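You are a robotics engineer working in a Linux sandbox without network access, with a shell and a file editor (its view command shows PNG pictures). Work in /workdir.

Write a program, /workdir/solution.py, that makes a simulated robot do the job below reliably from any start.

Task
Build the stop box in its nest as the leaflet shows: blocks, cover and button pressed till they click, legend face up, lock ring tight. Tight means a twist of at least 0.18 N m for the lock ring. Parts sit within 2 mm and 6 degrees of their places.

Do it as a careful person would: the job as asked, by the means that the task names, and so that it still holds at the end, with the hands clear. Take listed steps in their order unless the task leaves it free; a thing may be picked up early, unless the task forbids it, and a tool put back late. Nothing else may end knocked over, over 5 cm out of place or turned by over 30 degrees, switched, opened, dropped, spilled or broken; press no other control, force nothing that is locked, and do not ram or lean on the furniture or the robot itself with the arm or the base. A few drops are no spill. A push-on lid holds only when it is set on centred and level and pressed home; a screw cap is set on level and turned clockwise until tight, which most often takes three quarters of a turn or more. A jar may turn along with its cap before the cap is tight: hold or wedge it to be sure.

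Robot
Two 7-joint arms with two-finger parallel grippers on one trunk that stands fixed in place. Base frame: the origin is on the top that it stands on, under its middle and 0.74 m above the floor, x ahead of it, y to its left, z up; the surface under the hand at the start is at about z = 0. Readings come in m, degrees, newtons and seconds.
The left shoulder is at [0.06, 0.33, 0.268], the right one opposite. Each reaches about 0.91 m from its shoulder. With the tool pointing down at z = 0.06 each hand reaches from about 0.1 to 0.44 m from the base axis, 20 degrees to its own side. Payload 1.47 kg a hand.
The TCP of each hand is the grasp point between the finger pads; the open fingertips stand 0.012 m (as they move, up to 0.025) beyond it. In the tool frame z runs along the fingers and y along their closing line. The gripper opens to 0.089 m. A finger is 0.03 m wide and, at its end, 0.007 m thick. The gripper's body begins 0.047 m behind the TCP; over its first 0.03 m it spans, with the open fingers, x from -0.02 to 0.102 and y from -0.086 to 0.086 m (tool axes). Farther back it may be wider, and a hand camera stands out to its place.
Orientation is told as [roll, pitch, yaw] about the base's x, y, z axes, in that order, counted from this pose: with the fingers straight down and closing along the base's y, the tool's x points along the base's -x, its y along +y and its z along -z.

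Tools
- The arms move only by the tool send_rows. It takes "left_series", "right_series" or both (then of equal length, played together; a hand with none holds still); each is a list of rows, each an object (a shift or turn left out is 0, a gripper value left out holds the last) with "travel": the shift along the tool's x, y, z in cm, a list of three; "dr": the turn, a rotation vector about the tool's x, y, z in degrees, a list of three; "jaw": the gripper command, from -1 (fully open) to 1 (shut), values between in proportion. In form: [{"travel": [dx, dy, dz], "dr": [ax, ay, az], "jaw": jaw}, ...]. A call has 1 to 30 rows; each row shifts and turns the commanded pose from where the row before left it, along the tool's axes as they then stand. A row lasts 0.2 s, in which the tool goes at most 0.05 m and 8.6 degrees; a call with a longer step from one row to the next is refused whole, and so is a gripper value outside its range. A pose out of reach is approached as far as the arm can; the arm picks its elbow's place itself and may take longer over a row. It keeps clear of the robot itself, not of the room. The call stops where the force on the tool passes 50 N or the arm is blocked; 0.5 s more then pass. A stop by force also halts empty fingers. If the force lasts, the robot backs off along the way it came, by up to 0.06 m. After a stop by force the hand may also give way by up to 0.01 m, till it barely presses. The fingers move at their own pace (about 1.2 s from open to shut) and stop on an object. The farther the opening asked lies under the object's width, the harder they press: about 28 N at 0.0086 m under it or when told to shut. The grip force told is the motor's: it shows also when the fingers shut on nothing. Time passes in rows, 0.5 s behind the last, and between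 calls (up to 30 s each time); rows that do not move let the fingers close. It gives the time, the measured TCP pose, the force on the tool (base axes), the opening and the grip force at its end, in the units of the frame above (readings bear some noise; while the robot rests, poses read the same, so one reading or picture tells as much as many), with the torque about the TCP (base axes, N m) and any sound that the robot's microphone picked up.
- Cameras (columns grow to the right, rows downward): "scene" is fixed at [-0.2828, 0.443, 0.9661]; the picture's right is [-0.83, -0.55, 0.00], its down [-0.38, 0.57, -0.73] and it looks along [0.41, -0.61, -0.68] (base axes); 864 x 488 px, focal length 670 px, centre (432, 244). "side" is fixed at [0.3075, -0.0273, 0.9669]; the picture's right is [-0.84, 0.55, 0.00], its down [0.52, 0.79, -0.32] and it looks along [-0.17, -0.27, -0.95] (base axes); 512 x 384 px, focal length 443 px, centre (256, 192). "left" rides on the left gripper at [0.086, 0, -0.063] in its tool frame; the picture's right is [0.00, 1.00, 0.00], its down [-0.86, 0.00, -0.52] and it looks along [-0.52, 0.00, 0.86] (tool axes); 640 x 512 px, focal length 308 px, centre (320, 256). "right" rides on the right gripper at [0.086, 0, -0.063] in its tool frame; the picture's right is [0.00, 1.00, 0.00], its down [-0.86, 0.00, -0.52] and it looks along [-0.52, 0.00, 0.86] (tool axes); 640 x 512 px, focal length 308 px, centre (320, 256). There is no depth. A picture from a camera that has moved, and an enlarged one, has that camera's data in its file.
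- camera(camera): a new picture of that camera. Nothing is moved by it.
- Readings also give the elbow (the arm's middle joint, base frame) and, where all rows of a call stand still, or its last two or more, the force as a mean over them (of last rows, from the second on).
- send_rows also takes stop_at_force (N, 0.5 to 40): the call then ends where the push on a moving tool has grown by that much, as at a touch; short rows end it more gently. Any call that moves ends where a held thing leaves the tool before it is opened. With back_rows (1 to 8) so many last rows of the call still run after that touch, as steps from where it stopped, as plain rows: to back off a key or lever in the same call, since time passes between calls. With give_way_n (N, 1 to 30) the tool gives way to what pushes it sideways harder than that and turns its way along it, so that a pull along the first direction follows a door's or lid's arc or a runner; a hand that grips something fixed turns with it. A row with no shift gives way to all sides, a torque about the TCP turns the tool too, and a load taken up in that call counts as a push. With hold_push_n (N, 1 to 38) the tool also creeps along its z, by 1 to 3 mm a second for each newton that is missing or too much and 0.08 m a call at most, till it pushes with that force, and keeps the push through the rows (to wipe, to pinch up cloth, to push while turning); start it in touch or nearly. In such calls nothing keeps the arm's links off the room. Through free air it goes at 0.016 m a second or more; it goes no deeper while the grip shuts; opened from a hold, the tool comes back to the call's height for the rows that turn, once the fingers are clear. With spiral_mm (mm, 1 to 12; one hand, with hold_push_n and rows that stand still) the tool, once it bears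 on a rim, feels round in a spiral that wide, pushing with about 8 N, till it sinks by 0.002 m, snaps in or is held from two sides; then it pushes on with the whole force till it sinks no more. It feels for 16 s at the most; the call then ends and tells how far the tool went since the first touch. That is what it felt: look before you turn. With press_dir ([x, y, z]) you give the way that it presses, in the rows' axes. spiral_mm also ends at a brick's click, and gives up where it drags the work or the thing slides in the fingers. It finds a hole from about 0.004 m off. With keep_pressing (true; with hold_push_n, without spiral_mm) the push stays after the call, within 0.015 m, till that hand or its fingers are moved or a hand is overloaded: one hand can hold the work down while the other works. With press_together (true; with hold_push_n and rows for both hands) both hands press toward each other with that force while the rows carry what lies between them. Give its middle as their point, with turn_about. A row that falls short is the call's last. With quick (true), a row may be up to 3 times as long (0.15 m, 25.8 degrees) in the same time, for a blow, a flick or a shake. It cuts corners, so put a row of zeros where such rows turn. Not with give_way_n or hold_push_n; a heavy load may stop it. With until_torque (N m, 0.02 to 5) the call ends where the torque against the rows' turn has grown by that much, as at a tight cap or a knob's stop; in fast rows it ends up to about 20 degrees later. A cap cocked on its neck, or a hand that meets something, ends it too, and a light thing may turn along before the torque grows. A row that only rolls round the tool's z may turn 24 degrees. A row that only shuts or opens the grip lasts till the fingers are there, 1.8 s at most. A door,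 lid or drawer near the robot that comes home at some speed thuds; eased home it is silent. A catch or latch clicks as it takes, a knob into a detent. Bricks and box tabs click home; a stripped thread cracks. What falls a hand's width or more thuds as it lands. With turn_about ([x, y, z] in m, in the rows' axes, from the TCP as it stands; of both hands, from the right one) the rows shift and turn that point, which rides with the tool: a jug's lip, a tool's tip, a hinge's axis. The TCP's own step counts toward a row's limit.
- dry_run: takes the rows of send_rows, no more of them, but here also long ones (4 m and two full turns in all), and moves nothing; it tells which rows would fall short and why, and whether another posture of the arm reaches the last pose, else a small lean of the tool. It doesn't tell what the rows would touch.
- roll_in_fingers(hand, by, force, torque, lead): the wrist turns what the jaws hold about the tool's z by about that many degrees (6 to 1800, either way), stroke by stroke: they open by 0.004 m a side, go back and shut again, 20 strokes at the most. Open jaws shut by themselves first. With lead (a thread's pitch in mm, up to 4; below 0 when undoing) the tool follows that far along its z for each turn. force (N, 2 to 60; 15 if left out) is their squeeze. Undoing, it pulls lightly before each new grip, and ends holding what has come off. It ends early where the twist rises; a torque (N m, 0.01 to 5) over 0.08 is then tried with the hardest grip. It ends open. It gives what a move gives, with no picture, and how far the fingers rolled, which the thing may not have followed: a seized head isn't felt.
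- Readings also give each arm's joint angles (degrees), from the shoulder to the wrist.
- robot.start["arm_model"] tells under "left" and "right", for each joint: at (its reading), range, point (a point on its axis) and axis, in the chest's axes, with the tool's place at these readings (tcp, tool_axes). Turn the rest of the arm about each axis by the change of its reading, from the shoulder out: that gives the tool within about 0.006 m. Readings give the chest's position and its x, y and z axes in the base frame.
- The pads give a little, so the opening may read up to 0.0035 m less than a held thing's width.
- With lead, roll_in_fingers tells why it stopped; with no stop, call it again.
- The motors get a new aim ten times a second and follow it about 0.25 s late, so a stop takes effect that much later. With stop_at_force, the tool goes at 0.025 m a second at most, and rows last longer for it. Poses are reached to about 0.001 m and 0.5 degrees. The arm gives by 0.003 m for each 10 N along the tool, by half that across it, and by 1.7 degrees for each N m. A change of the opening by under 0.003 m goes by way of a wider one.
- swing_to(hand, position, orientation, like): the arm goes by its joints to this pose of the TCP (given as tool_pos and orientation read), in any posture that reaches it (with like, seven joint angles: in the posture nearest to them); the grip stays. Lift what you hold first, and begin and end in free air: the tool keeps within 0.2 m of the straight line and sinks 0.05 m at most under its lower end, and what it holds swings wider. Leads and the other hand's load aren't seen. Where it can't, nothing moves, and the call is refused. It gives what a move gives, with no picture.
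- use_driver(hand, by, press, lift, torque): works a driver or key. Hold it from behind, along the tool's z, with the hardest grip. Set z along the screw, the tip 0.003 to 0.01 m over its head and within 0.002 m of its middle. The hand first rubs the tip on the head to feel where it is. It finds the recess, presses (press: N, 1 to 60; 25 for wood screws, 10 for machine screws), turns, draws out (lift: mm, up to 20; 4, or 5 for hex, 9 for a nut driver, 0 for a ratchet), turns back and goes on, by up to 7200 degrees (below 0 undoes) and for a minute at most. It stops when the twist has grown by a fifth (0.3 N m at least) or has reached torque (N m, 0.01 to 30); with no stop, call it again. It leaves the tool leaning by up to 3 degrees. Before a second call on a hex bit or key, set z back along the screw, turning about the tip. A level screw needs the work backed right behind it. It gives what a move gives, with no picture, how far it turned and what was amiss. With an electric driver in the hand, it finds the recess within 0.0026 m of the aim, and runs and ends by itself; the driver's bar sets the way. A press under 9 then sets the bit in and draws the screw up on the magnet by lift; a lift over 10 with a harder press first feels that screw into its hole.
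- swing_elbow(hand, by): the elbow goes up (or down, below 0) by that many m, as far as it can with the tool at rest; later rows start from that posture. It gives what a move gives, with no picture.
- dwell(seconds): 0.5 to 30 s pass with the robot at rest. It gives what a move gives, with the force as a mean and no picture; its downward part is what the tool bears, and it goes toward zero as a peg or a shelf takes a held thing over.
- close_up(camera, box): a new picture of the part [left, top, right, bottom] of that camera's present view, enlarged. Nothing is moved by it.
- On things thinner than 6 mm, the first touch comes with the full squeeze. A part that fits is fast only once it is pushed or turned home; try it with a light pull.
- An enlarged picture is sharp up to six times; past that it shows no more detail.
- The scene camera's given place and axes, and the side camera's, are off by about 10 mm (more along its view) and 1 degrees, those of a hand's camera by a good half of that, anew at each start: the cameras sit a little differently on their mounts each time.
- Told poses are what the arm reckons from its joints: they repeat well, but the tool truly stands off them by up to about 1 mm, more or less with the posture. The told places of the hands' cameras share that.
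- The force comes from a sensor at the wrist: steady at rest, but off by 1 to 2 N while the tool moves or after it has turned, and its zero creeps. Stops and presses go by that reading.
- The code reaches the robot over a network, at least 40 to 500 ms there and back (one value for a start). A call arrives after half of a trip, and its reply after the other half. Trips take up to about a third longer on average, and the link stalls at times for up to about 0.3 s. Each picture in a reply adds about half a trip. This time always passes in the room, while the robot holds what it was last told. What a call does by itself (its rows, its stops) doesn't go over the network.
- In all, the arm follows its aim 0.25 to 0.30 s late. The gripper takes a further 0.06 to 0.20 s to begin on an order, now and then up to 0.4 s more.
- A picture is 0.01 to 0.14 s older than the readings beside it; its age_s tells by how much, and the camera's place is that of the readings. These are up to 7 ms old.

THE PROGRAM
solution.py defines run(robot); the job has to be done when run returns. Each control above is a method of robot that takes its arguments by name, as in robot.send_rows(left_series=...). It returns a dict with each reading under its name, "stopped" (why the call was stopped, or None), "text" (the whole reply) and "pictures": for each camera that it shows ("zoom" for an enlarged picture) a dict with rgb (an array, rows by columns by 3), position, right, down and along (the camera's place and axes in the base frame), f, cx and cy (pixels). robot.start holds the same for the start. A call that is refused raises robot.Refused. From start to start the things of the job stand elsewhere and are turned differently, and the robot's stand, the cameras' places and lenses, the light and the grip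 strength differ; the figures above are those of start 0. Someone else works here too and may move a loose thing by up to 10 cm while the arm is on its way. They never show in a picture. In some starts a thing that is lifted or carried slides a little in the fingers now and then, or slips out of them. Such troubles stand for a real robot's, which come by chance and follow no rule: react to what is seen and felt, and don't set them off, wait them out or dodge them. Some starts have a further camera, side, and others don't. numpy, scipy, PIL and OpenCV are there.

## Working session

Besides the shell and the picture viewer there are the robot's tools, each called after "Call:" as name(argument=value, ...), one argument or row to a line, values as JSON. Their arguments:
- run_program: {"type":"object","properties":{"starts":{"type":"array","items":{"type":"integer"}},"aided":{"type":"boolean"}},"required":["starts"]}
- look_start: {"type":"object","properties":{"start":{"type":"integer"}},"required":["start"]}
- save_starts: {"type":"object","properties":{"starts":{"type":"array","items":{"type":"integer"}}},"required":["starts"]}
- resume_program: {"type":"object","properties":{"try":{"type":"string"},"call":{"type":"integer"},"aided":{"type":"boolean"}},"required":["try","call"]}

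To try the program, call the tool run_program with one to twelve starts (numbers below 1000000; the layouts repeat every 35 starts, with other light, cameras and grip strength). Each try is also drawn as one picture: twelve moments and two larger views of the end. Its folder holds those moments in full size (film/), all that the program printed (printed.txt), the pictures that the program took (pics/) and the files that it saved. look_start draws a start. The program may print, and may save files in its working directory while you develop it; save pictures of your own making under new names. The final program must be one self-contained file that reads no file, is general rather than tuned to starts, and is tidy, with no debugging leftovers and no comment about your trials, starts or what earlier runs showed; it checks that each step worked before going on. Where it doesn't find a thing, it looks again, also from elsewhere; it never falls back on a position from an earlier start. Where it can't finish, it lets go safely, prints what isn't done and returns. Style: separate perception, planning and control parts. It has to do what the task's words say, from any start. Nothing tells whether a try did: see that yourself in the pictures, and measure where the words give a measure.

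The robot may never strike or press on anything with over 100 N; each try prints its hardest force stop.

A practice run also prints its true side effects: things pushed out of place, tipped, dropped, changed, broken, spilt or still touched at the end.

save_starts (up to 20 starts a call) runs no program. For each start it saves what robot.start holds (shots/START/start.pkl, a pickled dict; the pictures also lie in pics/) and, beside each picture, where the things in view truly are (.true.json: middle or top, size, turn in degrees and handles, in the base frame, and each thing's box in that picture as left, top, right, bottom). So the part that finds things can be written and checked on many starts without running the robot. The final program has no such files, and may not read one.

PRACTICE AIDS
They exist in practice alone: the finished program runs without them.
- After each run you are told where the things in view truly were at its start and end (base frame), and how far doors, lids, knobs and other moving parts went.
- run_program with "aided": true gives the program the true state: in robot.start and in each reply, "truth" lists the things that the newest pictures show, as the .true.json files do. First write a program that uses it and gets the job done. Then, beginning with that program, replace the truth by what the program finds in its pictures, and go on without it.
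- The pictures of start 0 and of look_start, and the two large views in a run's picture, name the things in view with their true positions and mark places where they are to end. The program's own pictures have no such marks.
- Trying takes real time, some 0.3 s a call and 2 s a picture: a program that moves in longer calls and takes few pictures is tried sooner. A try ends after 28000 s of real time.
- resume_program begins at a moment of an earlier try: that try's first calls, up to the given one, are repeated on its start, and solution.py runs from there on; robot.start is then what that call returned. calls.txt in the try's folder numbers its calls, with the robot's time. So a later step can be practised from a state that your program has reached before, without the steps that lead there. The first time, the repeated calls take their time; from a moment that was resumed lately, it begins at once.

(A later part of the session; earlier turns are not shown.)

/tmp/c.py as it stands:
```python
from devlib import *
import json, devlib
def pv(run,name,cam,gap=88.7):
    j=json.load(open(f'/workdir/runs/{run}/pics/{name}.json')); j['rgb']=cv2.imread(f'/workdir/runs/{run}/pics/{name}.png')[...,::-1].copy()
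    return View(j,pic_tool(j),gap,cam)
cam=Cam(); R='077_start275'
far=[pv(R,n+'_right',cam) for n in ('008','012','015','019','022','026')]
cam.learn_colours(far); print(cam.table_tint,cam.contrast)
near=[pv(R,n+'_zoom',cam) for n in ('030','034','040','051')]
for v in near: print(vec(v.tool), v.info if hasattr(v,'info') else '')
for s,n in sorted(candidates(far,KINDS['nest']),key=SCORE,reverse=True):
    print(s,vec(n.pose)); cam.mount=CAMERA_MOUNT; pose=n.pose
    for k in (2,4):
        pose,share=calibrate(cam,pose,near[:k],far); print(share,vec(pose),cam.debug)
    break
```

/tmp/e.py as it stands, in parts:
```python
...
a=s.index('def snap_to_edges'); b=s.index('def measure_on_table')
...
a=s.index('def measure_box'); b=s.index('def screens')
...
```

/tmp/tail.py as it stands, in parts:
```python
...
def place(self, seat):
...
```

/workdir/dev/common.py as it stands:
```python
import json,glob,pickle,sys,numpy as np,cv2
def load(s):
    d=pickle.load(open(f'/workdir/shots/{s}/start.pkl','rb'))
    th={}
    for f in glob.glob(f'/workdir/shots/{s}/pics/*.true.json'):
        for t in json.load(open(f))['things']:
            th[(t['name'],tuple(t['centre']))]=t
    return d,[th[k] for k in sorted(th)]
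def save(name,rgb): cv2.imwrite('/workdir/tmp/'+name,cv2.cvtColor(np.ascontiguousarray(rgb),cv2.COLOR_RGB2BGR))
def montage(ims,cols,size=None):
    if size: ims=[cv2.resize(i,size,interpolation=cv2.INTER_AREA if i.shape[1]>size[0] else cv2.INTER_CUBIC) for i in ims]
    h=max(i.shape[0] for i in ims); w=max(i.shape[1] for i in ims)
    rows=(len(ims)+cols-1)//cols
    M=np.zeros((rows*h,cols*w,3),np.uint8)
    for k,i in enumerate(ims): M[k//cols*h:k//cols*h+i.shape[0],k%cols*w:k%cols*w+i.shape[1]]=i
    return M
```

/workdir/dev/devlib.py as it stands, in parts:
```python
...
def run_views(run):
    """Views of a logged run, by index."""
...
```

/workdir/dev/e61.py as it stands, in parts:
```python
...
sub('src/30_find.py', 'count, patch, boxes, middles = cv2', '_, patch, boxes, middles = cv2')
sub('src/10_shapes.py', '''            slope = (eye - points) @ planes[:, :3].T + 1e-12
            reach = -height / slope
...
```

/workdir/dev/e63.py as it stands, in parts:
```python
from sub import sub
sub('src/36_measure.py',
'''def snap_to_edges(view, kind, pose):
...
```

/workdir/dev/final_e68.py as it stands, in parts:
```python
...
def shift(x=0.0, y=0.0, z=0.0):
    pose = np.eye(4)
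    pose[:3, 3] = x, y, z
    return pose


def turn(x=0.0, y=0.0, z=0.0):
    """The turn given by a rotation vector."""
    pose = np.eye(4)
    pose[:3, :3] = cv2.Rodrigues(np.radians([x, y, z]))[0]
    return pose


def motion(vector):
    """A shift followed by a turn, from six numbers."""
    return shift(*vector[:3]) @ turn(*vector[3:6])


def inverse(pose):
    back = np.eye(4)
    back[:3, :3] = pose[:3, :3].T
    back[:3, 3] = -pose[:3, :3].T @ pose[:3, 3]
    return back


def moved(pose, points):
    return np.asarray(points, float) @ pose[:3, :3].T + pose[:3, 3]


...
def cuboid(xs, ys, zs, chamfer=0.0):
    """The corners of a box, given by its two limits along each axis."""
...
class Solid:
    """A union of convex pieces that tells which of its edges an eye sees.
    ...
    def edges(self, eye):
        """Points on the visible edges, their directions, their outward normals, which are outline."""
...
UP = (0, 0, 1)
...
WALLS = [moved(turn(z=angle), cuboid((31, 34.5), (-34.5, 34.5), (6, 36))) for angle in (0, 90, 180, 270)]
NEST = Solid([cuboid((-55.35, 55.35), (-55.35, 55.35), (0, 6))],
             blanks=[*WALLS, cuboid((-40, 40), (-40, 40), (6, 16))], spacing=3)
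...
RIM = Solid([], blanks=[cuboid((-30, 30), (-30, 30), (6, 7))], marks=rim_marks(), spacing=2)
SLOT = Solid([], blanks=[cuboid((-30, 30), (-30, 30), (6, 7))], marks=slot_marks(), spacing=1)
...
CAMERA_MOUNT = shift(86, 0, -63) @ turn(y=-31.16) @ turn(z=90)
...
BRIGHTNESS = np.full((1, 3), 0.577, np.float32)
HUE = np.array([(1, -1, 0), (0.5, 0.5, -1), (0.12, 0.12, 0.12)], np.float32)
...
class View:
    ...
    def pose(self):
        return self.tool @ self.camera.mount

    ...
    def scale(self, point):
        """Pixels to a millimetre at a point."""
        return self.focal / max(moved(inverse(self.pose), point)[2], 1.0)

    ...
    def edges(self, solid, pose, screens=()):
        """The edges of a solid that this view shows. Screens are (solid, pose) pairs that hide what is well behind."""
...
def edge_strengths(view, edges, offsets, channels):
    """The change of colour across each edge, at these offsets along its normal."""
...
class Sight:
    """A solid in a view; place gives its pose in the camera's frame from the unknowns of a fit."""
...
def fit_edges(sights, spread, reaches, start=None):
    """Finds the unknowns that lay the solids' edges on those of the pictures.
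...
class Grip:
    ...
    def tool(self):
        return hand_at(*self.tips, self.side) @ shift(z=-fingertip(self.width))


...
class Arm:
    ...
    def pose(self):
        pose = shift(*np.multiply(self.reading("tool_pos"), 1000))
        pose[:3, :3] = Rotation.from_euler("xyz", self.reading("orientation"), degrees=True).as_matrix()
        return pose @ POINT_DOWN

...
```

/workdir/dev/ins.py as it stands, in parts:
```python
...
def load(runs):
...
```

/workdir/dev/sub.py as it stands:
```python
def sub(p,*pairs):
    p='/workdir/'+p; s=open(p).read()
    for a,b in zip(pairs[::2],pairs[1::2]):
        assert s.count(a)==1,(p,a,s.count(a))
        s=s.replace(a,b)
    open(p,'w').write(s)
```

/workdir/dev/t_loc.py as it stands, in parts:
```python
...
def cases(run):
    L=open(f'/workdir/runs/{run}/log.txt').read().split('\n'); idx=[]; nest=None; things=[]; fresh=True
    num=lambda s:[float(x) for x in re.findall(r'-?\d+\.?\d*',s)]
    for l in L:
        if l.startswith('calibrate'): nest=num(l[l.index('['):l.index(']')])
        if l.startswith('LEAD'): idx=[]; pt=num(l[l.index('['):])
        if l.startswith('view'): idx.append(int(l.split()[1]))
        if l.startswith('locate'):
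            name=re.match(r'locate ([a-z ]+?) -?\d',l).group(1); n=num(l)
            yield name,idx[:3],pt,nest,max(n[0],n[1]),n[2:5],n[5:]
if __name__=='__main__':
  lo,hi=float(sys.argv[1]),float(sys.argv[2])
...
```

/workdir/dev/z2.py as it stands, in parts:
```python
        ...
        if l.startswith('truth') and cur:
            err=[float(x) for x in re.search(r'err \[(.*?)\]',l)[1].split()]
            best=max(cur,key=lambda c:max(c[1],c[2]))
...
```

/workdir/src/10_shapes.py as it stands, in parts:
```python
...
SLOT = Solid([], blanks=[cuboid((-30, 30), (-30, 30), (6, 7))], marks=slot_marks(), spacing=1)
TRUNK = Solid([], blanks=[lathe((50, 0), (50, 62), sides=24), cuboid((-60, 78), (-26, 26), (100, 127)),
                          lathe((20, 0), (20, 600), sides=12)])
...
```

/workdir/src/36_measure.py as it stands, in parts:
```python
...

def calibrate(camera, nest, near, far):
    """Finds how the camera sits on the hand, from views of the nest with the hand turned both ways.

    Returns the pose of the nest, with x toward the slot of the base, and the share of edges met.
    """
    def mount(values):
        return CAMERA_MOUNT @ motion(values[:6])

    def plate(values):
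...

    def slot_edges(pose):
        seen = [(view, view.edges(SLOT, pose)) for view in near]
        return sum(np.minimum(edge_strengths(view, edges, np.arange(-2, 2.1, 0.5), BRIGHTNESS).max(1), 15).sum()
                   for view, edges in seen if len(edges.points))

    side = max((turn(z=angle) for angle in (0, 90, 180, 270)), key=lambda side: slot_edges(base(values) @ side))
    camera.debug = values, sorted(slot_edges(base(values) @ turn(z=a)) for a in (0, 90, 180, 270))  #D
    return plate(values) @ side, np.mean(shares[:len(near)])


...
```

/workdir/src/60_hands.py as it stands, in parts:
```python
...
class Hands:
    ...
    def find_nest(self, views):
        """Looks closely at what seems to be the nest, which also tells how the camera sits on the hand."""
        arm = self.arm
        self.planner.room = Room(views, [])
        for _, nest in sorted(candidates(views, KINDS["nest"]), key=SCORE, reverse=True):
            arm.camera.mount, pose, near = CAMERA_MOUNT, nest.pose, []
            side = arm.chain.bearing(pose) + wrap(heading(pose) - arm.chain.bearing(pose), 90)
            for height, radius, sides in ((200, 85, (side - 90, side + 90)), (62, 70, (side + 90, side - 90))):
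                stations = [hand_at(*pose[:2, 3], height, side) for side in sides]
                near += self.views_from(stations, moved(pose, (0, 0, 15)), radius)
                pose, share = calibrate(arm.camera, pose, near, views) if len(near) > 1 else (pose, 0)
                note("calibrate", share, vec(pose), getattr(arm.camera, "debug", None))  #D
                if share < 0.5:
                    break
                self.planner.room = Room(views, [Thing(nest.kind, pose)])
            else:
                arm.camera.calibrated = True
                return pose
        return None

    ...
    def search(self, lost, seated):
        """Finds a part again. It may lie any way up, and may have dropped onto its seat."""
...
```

View /workdir/tmp/ribs.png

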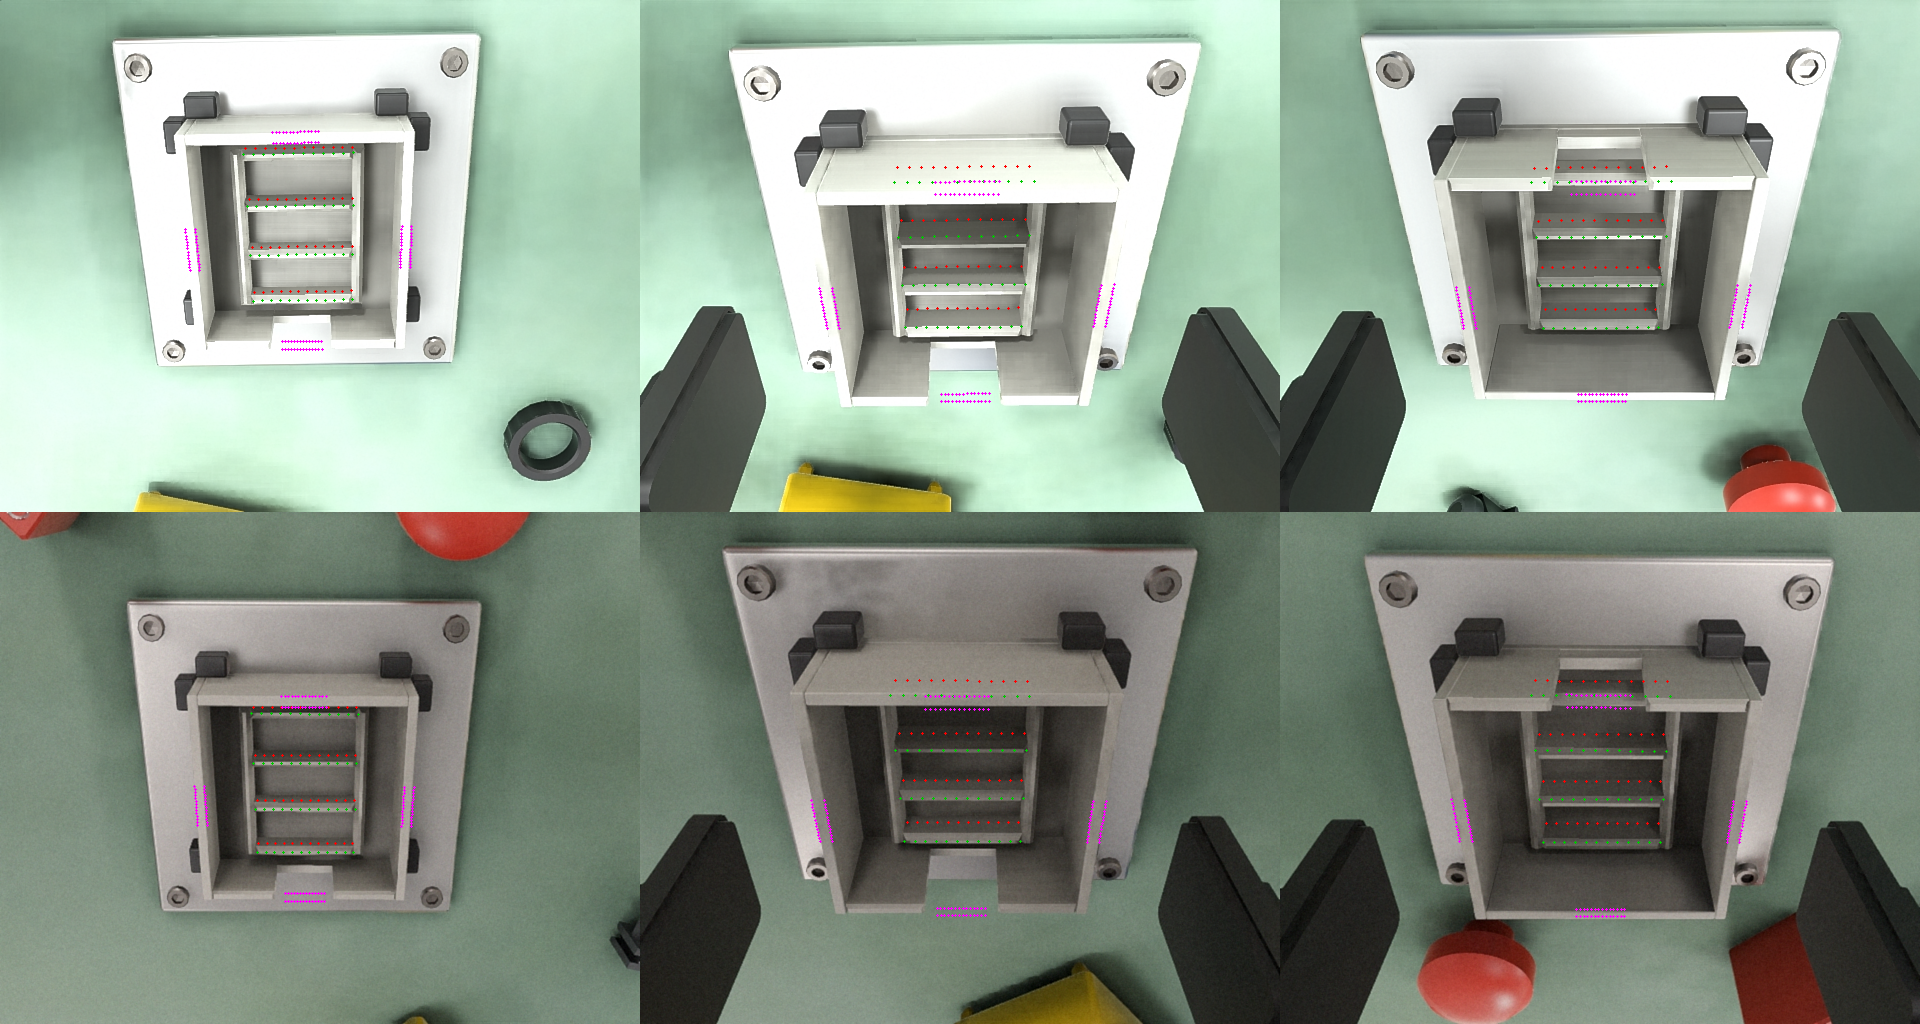

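```bash
cd /workdir/dev; cat > t_side.py <<'E'
from devlib import *
import re, sys
def cases(part=0,parts=1):
    seen=set(); n=0
    for d in sorted(glob.glob('/workdir/runs/*/views.pkl'),reverse=True):
        run=d.split('/')[-2]; s=int(run.split('start')[1])
        if s in seen or int(run[:3]) in (72,73,75,76): continue
        L=open(f'/workdir/runs/{run}/log.txt').read().split('\n')
        idx=[i for i,l in enumerate(L) if l.startswith('calibrate')]
        if len(idx)!=2: continue
        vs=[int(l.split()[1]) for l in L[:idx[1]] if l.startswith('view ')]
        if len(vs)!=10: continue
        seen.add(s); n+=1
        if n%parts!=part: continue
        m=re.search(r'\[(.*?)\]',L[idx[0]]); p=np.array(m.group(1).split(),float)
        V,get=run_views(run); views=[get(i) for i in vs]; cam=views[0].camera
        for v in views: v.camera=cam
        yield run,shift(p[0],p[1],0)@turn(z=p[-1]),views[6:],views[:6],cam
B=[cuboid((-30, 30), (-30, 30), (6, 7))]
MID=Solid([],blanks=B,marks=[([(31.15,y,36) for y in (-7,7)],UP)],spacing=1)
RIBS=Solid([],blanks=WALLS,marks=[([(x,y,18.5) for y in (-14,14)],UP) for x in (-8.1,8.1)],spacing=1)
def strength(view,solid,pose,reach):
    e=view.edges(solid,pose)
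    if not len(e.points): return np.zeros(0)
    r=np.ceil(reach*view.scale(pose[:3,3]+(0,0,30))) if reach else 2
    return edge_strengths(view,e,np.arange(-r,r+.1,0.5),BRIGHTNESS).max(1)
def calib(camera, nest, near, far, off):
    mount=lambda v: CAMERA_MOUNT @ motion(v[:6])
    plate=lambda v: nest @ shift(*v[6:8]) @ turn(z=v[8])
    base=lambda v: plate(v) @ shift(*v[9:11]) @ turn(z=v[11])
    def sights(views, solid, place, channels, **options):
        return [Sight(view, solid, lambda v, tool=view.tool: inverse(shift(*v[12:]*(tool[2,3]>100)) @ tool @ mount(v)) @ place(v), channels, **options) for view in views]
    spread, values = (5, 5, 8, 0.5, 0.5, 0.5, 15, 15, 5, 0.5, 0.5, 0.5, off, off), None
    outlines = sights(near, NEST, plate, HUE) + sights(far, NEST, plate, HUE, slack=2.0)
    for reach in (15, 12, 10, 8, 6, 4, 3, 2, 1.2, 1, 0.7, 0.5, 0.5):
        rims = sights(near, RIM, base, BRIGHTNESS) if reach < 1.5 else []
        values, shares = fit_edges(outlines + rims, spread, [reach], values)
        camera.mount = mount(values)
    feats={}
    poses=lambda a:[(v,(shift(*-values[12:]) if v.tool[2,3]>100 else np.eye(4))@base(values)@turn(z=a)) for v in near]
    for name,solid,reach in (('slot',SLOT,0),('slot1',SLOT,0.8),('mid',MID,0.8),('ribs',RIBS,1.5)):
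        feats[name]=[[strength(v,solid,p,reach) for v,p in poses(a)] for a in (0,90,180,270)]
    return dict(values=values,shares=shares[:4]+shares[-4:],feats=feats)
if __name__=='__main__':
    out=[]
    for run,nest,near,far,cam in cases(int(sys.argv[1]),2):
        r=[run]
        for off in (0.001,0.7):
            cam.mount=CAMERA_MOUNT; r.append(calib(cam,nest,near,far,off))
        out.append(r)
    pickle.dump(out,open(f'/tmp/sides{sys.argv[1]}.pkl','wb')); print(len(out))
E
export OMP_NUM_THREADS=1 OPENBLAS_NUM_THREADS=1; time (PYTHONPATH=.:$PYTHONPATH timeout 560 python3 t_side.py 0 & PYTHONPATH=.:$PYTHONPATH timeout 560 python3 t_side.py 1; wait)
```

```text
87
87
real	2m15.512s
user	4m22.108s
sys	0m1.134s
```

```bash
cd /workdir/dev; cat > /tmp/s3.py <<'E'
import pickle,numpy as np
np.set_printoptions(precision=2,suppress=True,linewidth=200)
D=pickle.load(open('/tmp/sides0.pkl','rb'))+pickle.load(open('/tmp/sides1.pkl','rb'))
B=pickle.load(open('bundle.pkl','rb'))
for k in (1,2):
    S=np.array([d[k]['shares'] for d in D]); print('shares mean',S.mean(0),'min of mean',np.sort(S[:,:4].mean(1))[:6],np.sort(S[:,4:].mean(1))[:6])
    E=np.array([d[k]['values'][:6]-B[int(d[0].split('start')[1])][:6] for d in D if int(d[0].split('start')[1]) in B]); print(' err vs bundle',len(E),E.mean(0),E.std(0))
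O=np.array([d[2]['values'][12:] for d in D]); print('offsets',O.std(0),np.sort(np.hypot(*O.T))[-8:])
print('mount change',np.abs(np.array([d[2]['values'][:6]-d[1]['values'][:6] for d in D])).mean(0),np.abs(np.array([d[2]['values'][:6]-d[1]['values'][:6] for d in D])).max(0))
for d in D:
    if '275' in d[0]:
        for k in (1,2): print(d[k]['values'],np.array(d[k]['shares']))
def tot(f,name,cap=15): return np.array([sum(np.minimum(x,cap).sum() for x in side) for side in f[name]])
def mean(f,name,cap=15): return np.array([np.minimum(np.concatenate(side),cap).mean() for side in f[name]])
def report(label,fn,k):
    M=np.array([fn(d[k]['feats']) for d in D]); m=(M[:,:1]-M[:,1:])/np.abs(M[:,:1]); 
    print(f'{label:22s} k{k} margins min',m.min(0),'5%',np.percentile(m,5,axis=0),'med',np.median(m,0),D[m.min(1).argmin()][0])
for k in (1,2):
    report('slot sum',lambda f:tot(f,'slot'),k); report('slot mean',lambda f:mean(f,'slot'),k); report('slot1 mean',lambda f:mean(f,'slot1'),k)
    report('ribs',lambda f:mean(f,'ribs'),k); report('-mid',lambda f:20-mean(f,'mid'),k)
    report('slot+ribs',lambda f:mean(f,'slot')+mean(f,'ribs'),k)
    report('slot1+ribs',lambda f:mean(f,'slot1')+mean(f,'ribs'),k)
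    report('slot1*ribs',lambda f:mean(f,'slot1')*mean(f,'ribs'),k)
    report('slot*ribs',lambda f:mean(f,'slot')*mean(f,'ribs'),k)
E
python3 /tmp/s3.py
```

```text
shares mean [0.81 0.87 0.79 0.74 0.82 0.82 0.73 0.85] min of mean [0.13 0.43 0.43 0.51 0.51 0.52] [0.19 0.39 0.44 0.45 0.51 0.51]
 err vs bundle 29 [-0.03 -0.09 -0.31  0.05  0.    0.1 ] [0.42 0.85 0.69 0.17 0.12 0.25]
shares mean [0.81 0.86 0.83 0.81 0.84 0.79 0.75 0.86] min of mean [0.14 0.45 0.48 0.52 0.55 0.57] [0.18 0.39 0.45 0.47 0.49 0.51]
 err vs bundle 29 [-0.13 -0.21 -0.35  0.03  0.02  0.12] [0.37 0.84 0.62 0.17 0.11 0.23]
offsets [0.31 0.64] [1.35 1.35 1.4  1.45 1.47 2.13 2.23 2.79]
mount change [0.16 0.35 0.22 0.08 0.03 0.05] [1.5  2.12 1.05 0.44 0.26 0.27]
[-3.09  3.5  -0.48 -0.25 -0.72  0.53 -0.09  0.35 -0.03  0.69 -0.36 -0.1   0.   -0.  ] [0.6  0.82 0.65 0.7  1.   0.64 0.57 0.74]
[-2.65  2.73 -0.14 -0.45 -0.79  0.38  1.4   0.58 -0.02 -0.05 -0.03  0.02  0.59 -1.11] [0.8  0.9  0.94 0.94 1.   0.78 0.78 1.  ]
slot sum               k1 margins min [-0.23 -3.1  -0.58] 5% [0.52 0.78 0.53] med [0.75 0.88 0.76] 059_start213
slot mean              k1 margins min [-0.96 -3.1  -1.7 ] 5% [0.39 0.78 0.36] med [0.57 0.88 0.59] 059_start213
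slot1 mean             k1 margins min [-1.09 -2.91 -1.92] 5% [0.33 0.75 0.32] med [0.48 0.86 0.48] 059_start213
ribs                   k1 margins min [-0.18 -0.   -0.18] 5% [0.76 0.   0.76] med [0.84 0.   0.84] 045_start163
-mid                   k1 margins min [-0.12 -0.55 -0.23] 5% [0.5  0.54 0.46] med [0.63 0.63 0.63] 056_start197
slot+ribs              k1 margins min [-0.2  -0.53 -0.63] 5% [0.61 0.36 0.6 ] med [0.7  0.43 0.72] 045_start163
slot1+ribs             k1 margins min [-0.18 -0.55 -0.66] 5% [0.58 0.35 0.56] med [0.66 0.42 0.66] 045_start163
slot1*ribs             k1 margins min [-0.39 -2.91 -2.  ] 5% [0.87 0.75 0.86] med [0.92 0.86 0.92] 059_start213
slot*ribs              k1 margins min [-0.45 -3.1  -2.03] 5% [0.88 0.78 0.87] med [0.93 0.88 0.93] 059_start213
slot sum               k2 margins min [-0.24 -2.33 -0.51] 5% [0.54 0.77 0.53] med [0.75 0.88 0.76] 059_start213
slot mean              k2 margins min [-0.84 -2.33 -1.58] 5% [0.39 0.77 0.4 ] med [0.57 0.88 0.59] 059_start213
slot1 mean             k2 margins min [-1.03 -2.16 -1.81] 5% [0.33 0.75 0.34] med [0.48 0.87 0.49] 059_start213
ribs                   k2 margins min [-0.25  0.   -0.25] 5% [0.76 0.   0.76] med [0.84 0.   0.84] 045_start163
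-mid                   k2 margins min [-0.06 -0.55 -0.26] 5% [0.55 0.49 0.47] med [0.64 0.64 0.64] 056_start197
slot+ribs              k2 margins min [-0.25 -0.45 -0.49] 5% [0.61 0.37 0.6 ] med [0.71 0.43 0.72] 045_start163
slot1+ribs             k2 margins min [-0.22 -0.46 -0.55] 5% [0.58 0.36 0.57] med [0.66 0.42 0.67] 045_start163
slot1*ribs             k2 margins min [-0.45 -2.16 -1.57] 5% [0.87 0.75 0.86] med [0.91 0.87 0.92] 059_start213
slot*ribs              k2 margins min [-0.55 -2.33 -1.42] 5% [0.88 0.77 0.87] med [0.93 0.88 0.93] 059_start213
```

```bash
cd /workdir/dev; cat >> /tmp/s3.py <<'E'
print()
rows=[]
for d in D:
    f=d[2]['feats']; a=tot(d[1]['feats'],'slot'); b=mean(f,'slot1')*mean(f,'ribs'); c=b*(20-mean(f,'mid'))
    rows.append((1-b[1:].max()/b[0],1-a[1:].max()/a[0],1-c[1:].max()/c[0],d[0],np.mean(d[1]['shares'][:4]),np.mean(d[2]['shares'][:4]),d[2]['values'][12:]))
for r in sorted(rows)[:12]: print(*[np.round(x,2) if not isinstance(x,str) else x for x in r])
print()
for r in sorted(rows,key=lambda r:r[1])[:10]: print(*[np.round(x,2) if not isinstance(x,str) else x for x in r])
print()
for r in sorted(rows,key=lambda r:r[5])[:10]: print(*[np.round(x,2) if not isinstance(x,str) else x for x in r])
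E
python3 /tmp/s3.py | tail -35; for r in 059_start213 045_start163 056_start197; do head -2 ../runs/$r/calls.txt; grep "^calibrate" ../runs/$r/log.txt | cut -c1-80; done
```

```text
-2.16 -3.1 -2.05 059_start213 0.51 0.52 [0.42 0.91]
-1.57 -0.92 -1.46 045_start163 0.13 0.14 [0.44 0.68]
-1.2 -1.14 -1.55 048_start180 0.43 0.45 [ 0.1  -0.08]
-0.99 -1.02 -1.12 060_start216 0.43 0.48 [-0.88  1.94]
-0.74 -1.24 -1.69 056_start197 0.51 0.57 [-0.7  2.7]
0.29 -0.08 0.37 050_start187 0.52 0.55 [-0.68 -1.09]
0.51 0.7 0.62 038_start73 0.7 0.85 [-0.12  0.52]
0.54 0.62 0.64 039_start66 0.8 0.86 [-0.57  0.31]
0.73 0.57 0.9 040_start155 0.98 0.98 [-0.05  0.05]
0.76 0.61 0.91 039_start136 0.89 0.89 [0.05 0.04]
0.78 0.71 0.91 069_start255 0.9 0.92 [-0.2   0.84]
0.79 0.8 0.92 039_start132 0.89 0.87 [ 0.07 -0.1 ]

-2.16 -3.1 -2.05 059_start213 0.51 0.52 [0.42 0.91]
-0.74 -1.24 -1.69 056_start197 0.51 0.57 [-0.7  2.7]
-1.2 -1.14 -1.55 048_start180 0.43 0.45 [ 0.1  -0.08]
-0.99 -1.02 -1.12 060_start216 0.43 0.48 [-0.88  1.94]
-1.57 -0.92 -1.46 045_start163 0.13 0.14 [0.44 0.68]
0.29 -0.08 0.37 050_start187 0.52 0.55 [-0.68 -1.09]
0.88 0.17 0.96 057_start212 0.65 0.77 [-1.32 -0.27]
0.82 0.22 0.92 078_start275 0.69 0.9 [ 0.59 -1.11]
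0.85 0.39 0.95 030_start14 0.95 0.87 [ 0.15 -0.36]
0.82 0.46 0.94 033_start62 0.86 0.86 [ 0.02 -0.78]

-1.57 -0.92 -1.46 045_start163 0.13 0.14 [0.44 0.68]
-1.2 -1.14 -1.55 048_start180 0.43 0.45 [ 0.1  -0.08]
-0.99 -1.02 -1.12 060_start216 0.43 0.48 [-0.88  1.94]
-2.16 -3.1 -2.05 059_start213 0.51 0.52 [0.42 0.91]
0.29 -0.08 0.37 050_start187 0.52 0.55 [-0.68 -1.09]
-0.74 -1.24 -1.69 056_start197 0.51 0.57 [-0.7  2.7]
0.9 0.78 0.97 071_start244 0.74 0.71 [-0.15  0.47]
0.84 0.66 0.94 038_start88 0.61 0.73 [ 0.7 -0.1]
0.88 0.71 0.93 030_start23 0.73 0.74 [-0.18  0.39]
0.81 0.77 0.93 071_start239 0.79 0.75 [-0.21 -0.43]
1 0.8 s send_rows
2 1.9 s send_rows
calibrate 0.9572368421052632 [ 282.48 -115.8     0.    -89.95] (array([-1.7 ,  2
calibrate 0.8637025452976703 [ 282.42 -115.73    0.    -89.92] (array([-1.04,  1
1 1.1 s send_rows
2 2.1 s send_rows
calibrate 0.7763157894736843 [ 331.53 -364.2     0.    -90.01] (array([  2.47,  
calibrate 0.7393496548748921 [ 331.69 -364.01    0.    -89.95] (array([  1.23,  
1 1.1 s send_rows
2 2.4 s send_rows
calibrate 0.9276315789473684 [ 333.37 -365.24   -0.    -89.98] (array([ 3.05, -2
calibrate 0.8199561403508773 [ 333.3  -365.31   -0.    -89.94] (array([ 2.64, -3
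```

```bash
cd /workdir/dev; cat > e69.py <<'E'
from sub import sub
sub('src/10_shapes.py',
'''TRUNK = Solid(''','''RIBS = Solid([], blanks=WALLS, marks=[([(x, -14, 18.5), (x, 14, 18.5)], UP) for x in (-8.1, 8.1)], spacing=1)
TRUNK = Solid(''')
sub('src/36_measure.py',
'''    def sights(views, solid, place, channels, **options):
        return [Sight(view, solid, lambda values, tool=view.tool: inverse(tool @ mount(values)) @ place(values),
                      channels, **options) for view in views]

    spread, values = (5, 5, 8, 0.5, 0.5, 0.5, 15, 15, 5, 0.5, 0.5, 0.5), None
''','''    def in_camera(view, place, values):
        """High over the nest the arm has another posture, and truly stands a little elsewhere than it reckons."""
        tool = shift(*values[12:]) @ view.tool if view.tool[2, 3] > 100 else view.tool
        return inverse(tool @ mount(values)) @ place(values)

    def sights(views, solid, place, channels, **options):
        return [Sight(view, solid, partial(in_camera, view, place), channels, **options) for view in views]

    spread, values = (5, 5, 8, 0.5, 0.5, 0.5, 15, 15, 5, 0.5, 0.5, 0.5, 0.7, 0.7), None
''',
'''    def slot_edges(pose):
        seen = [(view, view.edges(SLOT, pose)) for view in near]
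        return sum(np.minimum(edge_strengths(view, edges, np.arange(-2, 2.1, 0.5), BRIGHTNESS).max(1), 15).sum()
                   for view, edges in seen if len(edges.points))

    side = max((turn(z=angle) for angle in (0, 90, 180, 270)), key=lambda side: slot_edges(base(values) @ side))
    camera.debug = values, sorted(slot_edges(base(values) @ turn(z=a)) for a in (0, 90, 180, 270))  #D
    return plate(values) @ side, np.mean(shares[:len(near)])
''','''    def inner_edges(side):
        seen = [(view, view.pose @ in_camera(view, base, values) @ side) for view in near]
        return plainness(seen, SLOT, 0.8) * plainness(seen, RIBS, 1.5)

    side = max((turn(z=angle) for angle in (0, 90, 180, 270)), key=inner_edges)
    camera.debug = values, np.sort([inner_edges(turn(z=a)) for a in (0, 90, 180, 270)])  #D
    return plate(values) @ side, np.mean(shares[:len(near)])
''',
'''def calibrate(camera, nest, near, far):''','''def plainness(seen, solid, reach):
    """The mean strength of the edges within reach (mm) of a solid's, over pairs of a view and its pose there."""
    strengths = []
    for view, pose in seen:
        edges, pixels = view.edges(solid, pose), np.ceil(reach * view.scale(moved(pose, solid.middle)))
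        if len(edges.points):
            strengths += list(edge_strengths(view, edges, np.arange(-pixels, pixels + 0.1, 0.5), BRIGHTNESS).max(1))
    return np.minimum(strengths, 15).sum() / max(len(strengths), 1)


def calibrate(camera, nest, near, far):''')
E
PYTHONPATH=.:$PYTHONPATH python3 e69.py; PYTHONPATH=.:$PYTHONPATH python3 /tmp/c.py | tail -2; cat ../src/35_room.py; grep -n "WHITE\|GREY\|OTHER" ../src/*.py | cut -c1-150
python3 - <<'E'
import glob,cv2,numpy as np,os
seen={}
for d in sorted(glob.glob('/workdir/runs/*'))+sorted(glob.glob('/workdir/shots/*')):
    s=d.split('start')[-1] if 'runs' in d else os.path.basename(d)
    f=sorted(glob.glob(d+'/pics/0[0-3]*_right.png'))
    if len(f)<4 or s in seen: continue
    im=cv2.imread(f[3]).astype(int); g=im[...,1]; m=(2*g-im[...,0]-im[...,2]>0.1*g)&(g>40)
    seen[s]=(int(np.median(g[m])) if m.any() else 0,round(float((im.min(2)>245).mean()),2),s)
r=sorted(seen.values()); print(len(r)); print(r[:8]); print(r[-14:])
E
```

```text
0.9407894736842105 [ 232.24 -365.02    0.     -0.     -0.    -90.03] (array([ -2.12,   3.09,  -0.23,  -0.37,  -0.91,   0.36, -12.18,   6.3 ,  -0.03,  -0.06,  -0.3 ,   0.05,   0.03,  -0.01]), array([ 15.43,  40.8 ,  45.15, 216.45], dtype=float32))
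0.8952972693045445 [ 233.02 -366.21    0.     -0.     -0.    -90.01] (array([-2.78,  2.53, -0.15, -0.46, -0.79,  0.43,  1.19,  0.77,  0.01,  0.35, -0.01, -0.05,  0.8 , -1.19]), array([ 28.38,  31.24,  38.84, 219.1 ], dtype=float32))
class Room:
    """What stands on the table besides the job's things: the space that no picture has shown to be empty."""
    CELL, LEVEL, TALLEST, WALL = 8, 12, 300, 600

    def __init__(self, views, things):
        self.cells = np.moveaxis(np.mgrid[-160:800:self.CELL, -880:600:self.CELL], 0, -1).astype(float)
        self.heights = np.full(self.cells.shape[:2], self.TALLEST)
        for view in views:
            self.carve(view, self.clear_pixels(view, things))
        if views:
            beyond = (self.cells[..., 0] > 520) | (self.cells[..., 1] < -650)  # where no hand has been
            self.heights[beyond & (self.heights == self.TALLEST)] = self.WALL
        lowest = ndimage.minimum_filter(self.heights, 3)
        layers = [np.insert(self.cells[(lowest <= level) & (level <= self.heights)], 2, level, axis=1)
                  for level in range(self.LEVEL, self.WALL + 1, self.LEVEL)]
        self.cloud = np.vstack([TRUNK.cloud, *layers])  # of its surface only
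        self.core = ndimage.minimum_filter(self.heights, 7) * bool(views)

    def cell(self, points):
        index = np.round((points[..., :2] - self.cells[0, 0]) / self.CELL).astype(int)
        return tuple(np.clip(index, 0, np.subtract(self.heights.shape, 1)).T)

    def height_at(self, point):
        return self.heights[self.cell(point)]

    def buries(self, points):
        """Whether any of the points lies deep inside something that is higher than the parts."""
        return np.any(self.core[self.cell(points)] > np.maximum(points[..., 2], 100))

    def forget(self, thing):
        """Clears the bump that a part left in the map while it was not known."""
        if self.height_at(thing.middle) > 0:
            reach = thing.kind.solid.radius + 15
            self.cloud = self.cloud[np.linalg.norm((self.cloud - thing.middle) * (1, 1, 0.4), axis=1) > reach]

    @staticmethod
    def clear_pixels(view, things):
        """Where a view shows the table with its white tape, or a known thing with its shadow."""
        scale = view.focal / view.pose[2, 3]
        clear = ~closed(view.colours != TABLE, 4)
        for thing in things:
            clear |= grown(view.silhouette(thing.kind.solid, thing.pose), 8 * scale)
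        clear |= closed(clear, 18 * scale) & np.isin(view.colours, (WHITE, GREY, DARK))
        return closed(clear, 6 * scale) & (view.colours != HIDDEN)

    def carve(self, view, clear):
        for level in range(0, self.TALLEST, self.LEVEL):
            pixels = view.project(np.insert(self.cells, 2, level, axis=2)).round().astype(int)
            empty = view.inside(pixels) & (self.heights > level)
            empty[empty] = clear[pixels[empty][:, 1], pixels[empty][:, 0]]
            self.heights[empty] = level


../src/20_view.py:9:TABLE, RED, GREEN, YELLOW, GREY, WHITE, SHADE, OTHER, HIDDEN, DARK = range(10)
../src/20_view.py:54:                 WHITE: grey & (bright > 0.2), DARK: grey & (bright < -0.15) & (warm < 0.33), GREY: grey,
../src/20_view.py:56:        return np.select(list(tests.values()), list(tests), OTHER).astype(np.uint8)
../src/25_kinds.py:112:    Kind("nest", NEST, (WHITE, GREY, DARK), HUE, 90, weight=0.7),
../src/25_kinds.py:118:    Kind("gland", GLAND, (DARK, GREY, SHADE), BRIGHTNESS, 360,
../src/25_kinds.py:132:    Kind("ring", RING, (DARK, GREY, SHADE), BRIGHTNESS, 0,
../src/35_room.py:43:        clear |= closed(clear, 18 * scale) & np.isin(view.colours, (WHITE, GREY, DARK))
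../src/37_locate.py:15:    if GREY in kind.colours:
../src/37_locate.py:16:        own |= (view.colours == GREY) & ~covered & grown(ndimage.binary_opening(own), 5 * view.focal / view.pose[2, 3])
../src/37_locate.py:146:        return np.select([view.colours == colour for colour in (DARK, GREY, SHADE)], [1, 0.7, 0.4]).astype(np.float32)
191
[(109, 0.0, '252'), (119, 0.0, '239'), (122, 0.0, '254'), (127, 0.0, '273'), (128, 0.0, '68'), (130, 0.0, '177'), (130, 0.0, '188'), (131, 0.0, '72')]
[(173, 0.0, '85'), (175, 0.0, '50'), (176, 0.0, '122'), (177, 0.0, '143'), (177, 0.0, '202'), (177, 0.0, '251'), (179, 0.0, '179'), (180, 0.0, '3'), (183, 0.0, '16'), (184, 0.0, '279'), (187, 0.0, '5'), (188, 0.0, '73'), (194, 0.0, '80'), (242, 0.23, '275')]
```

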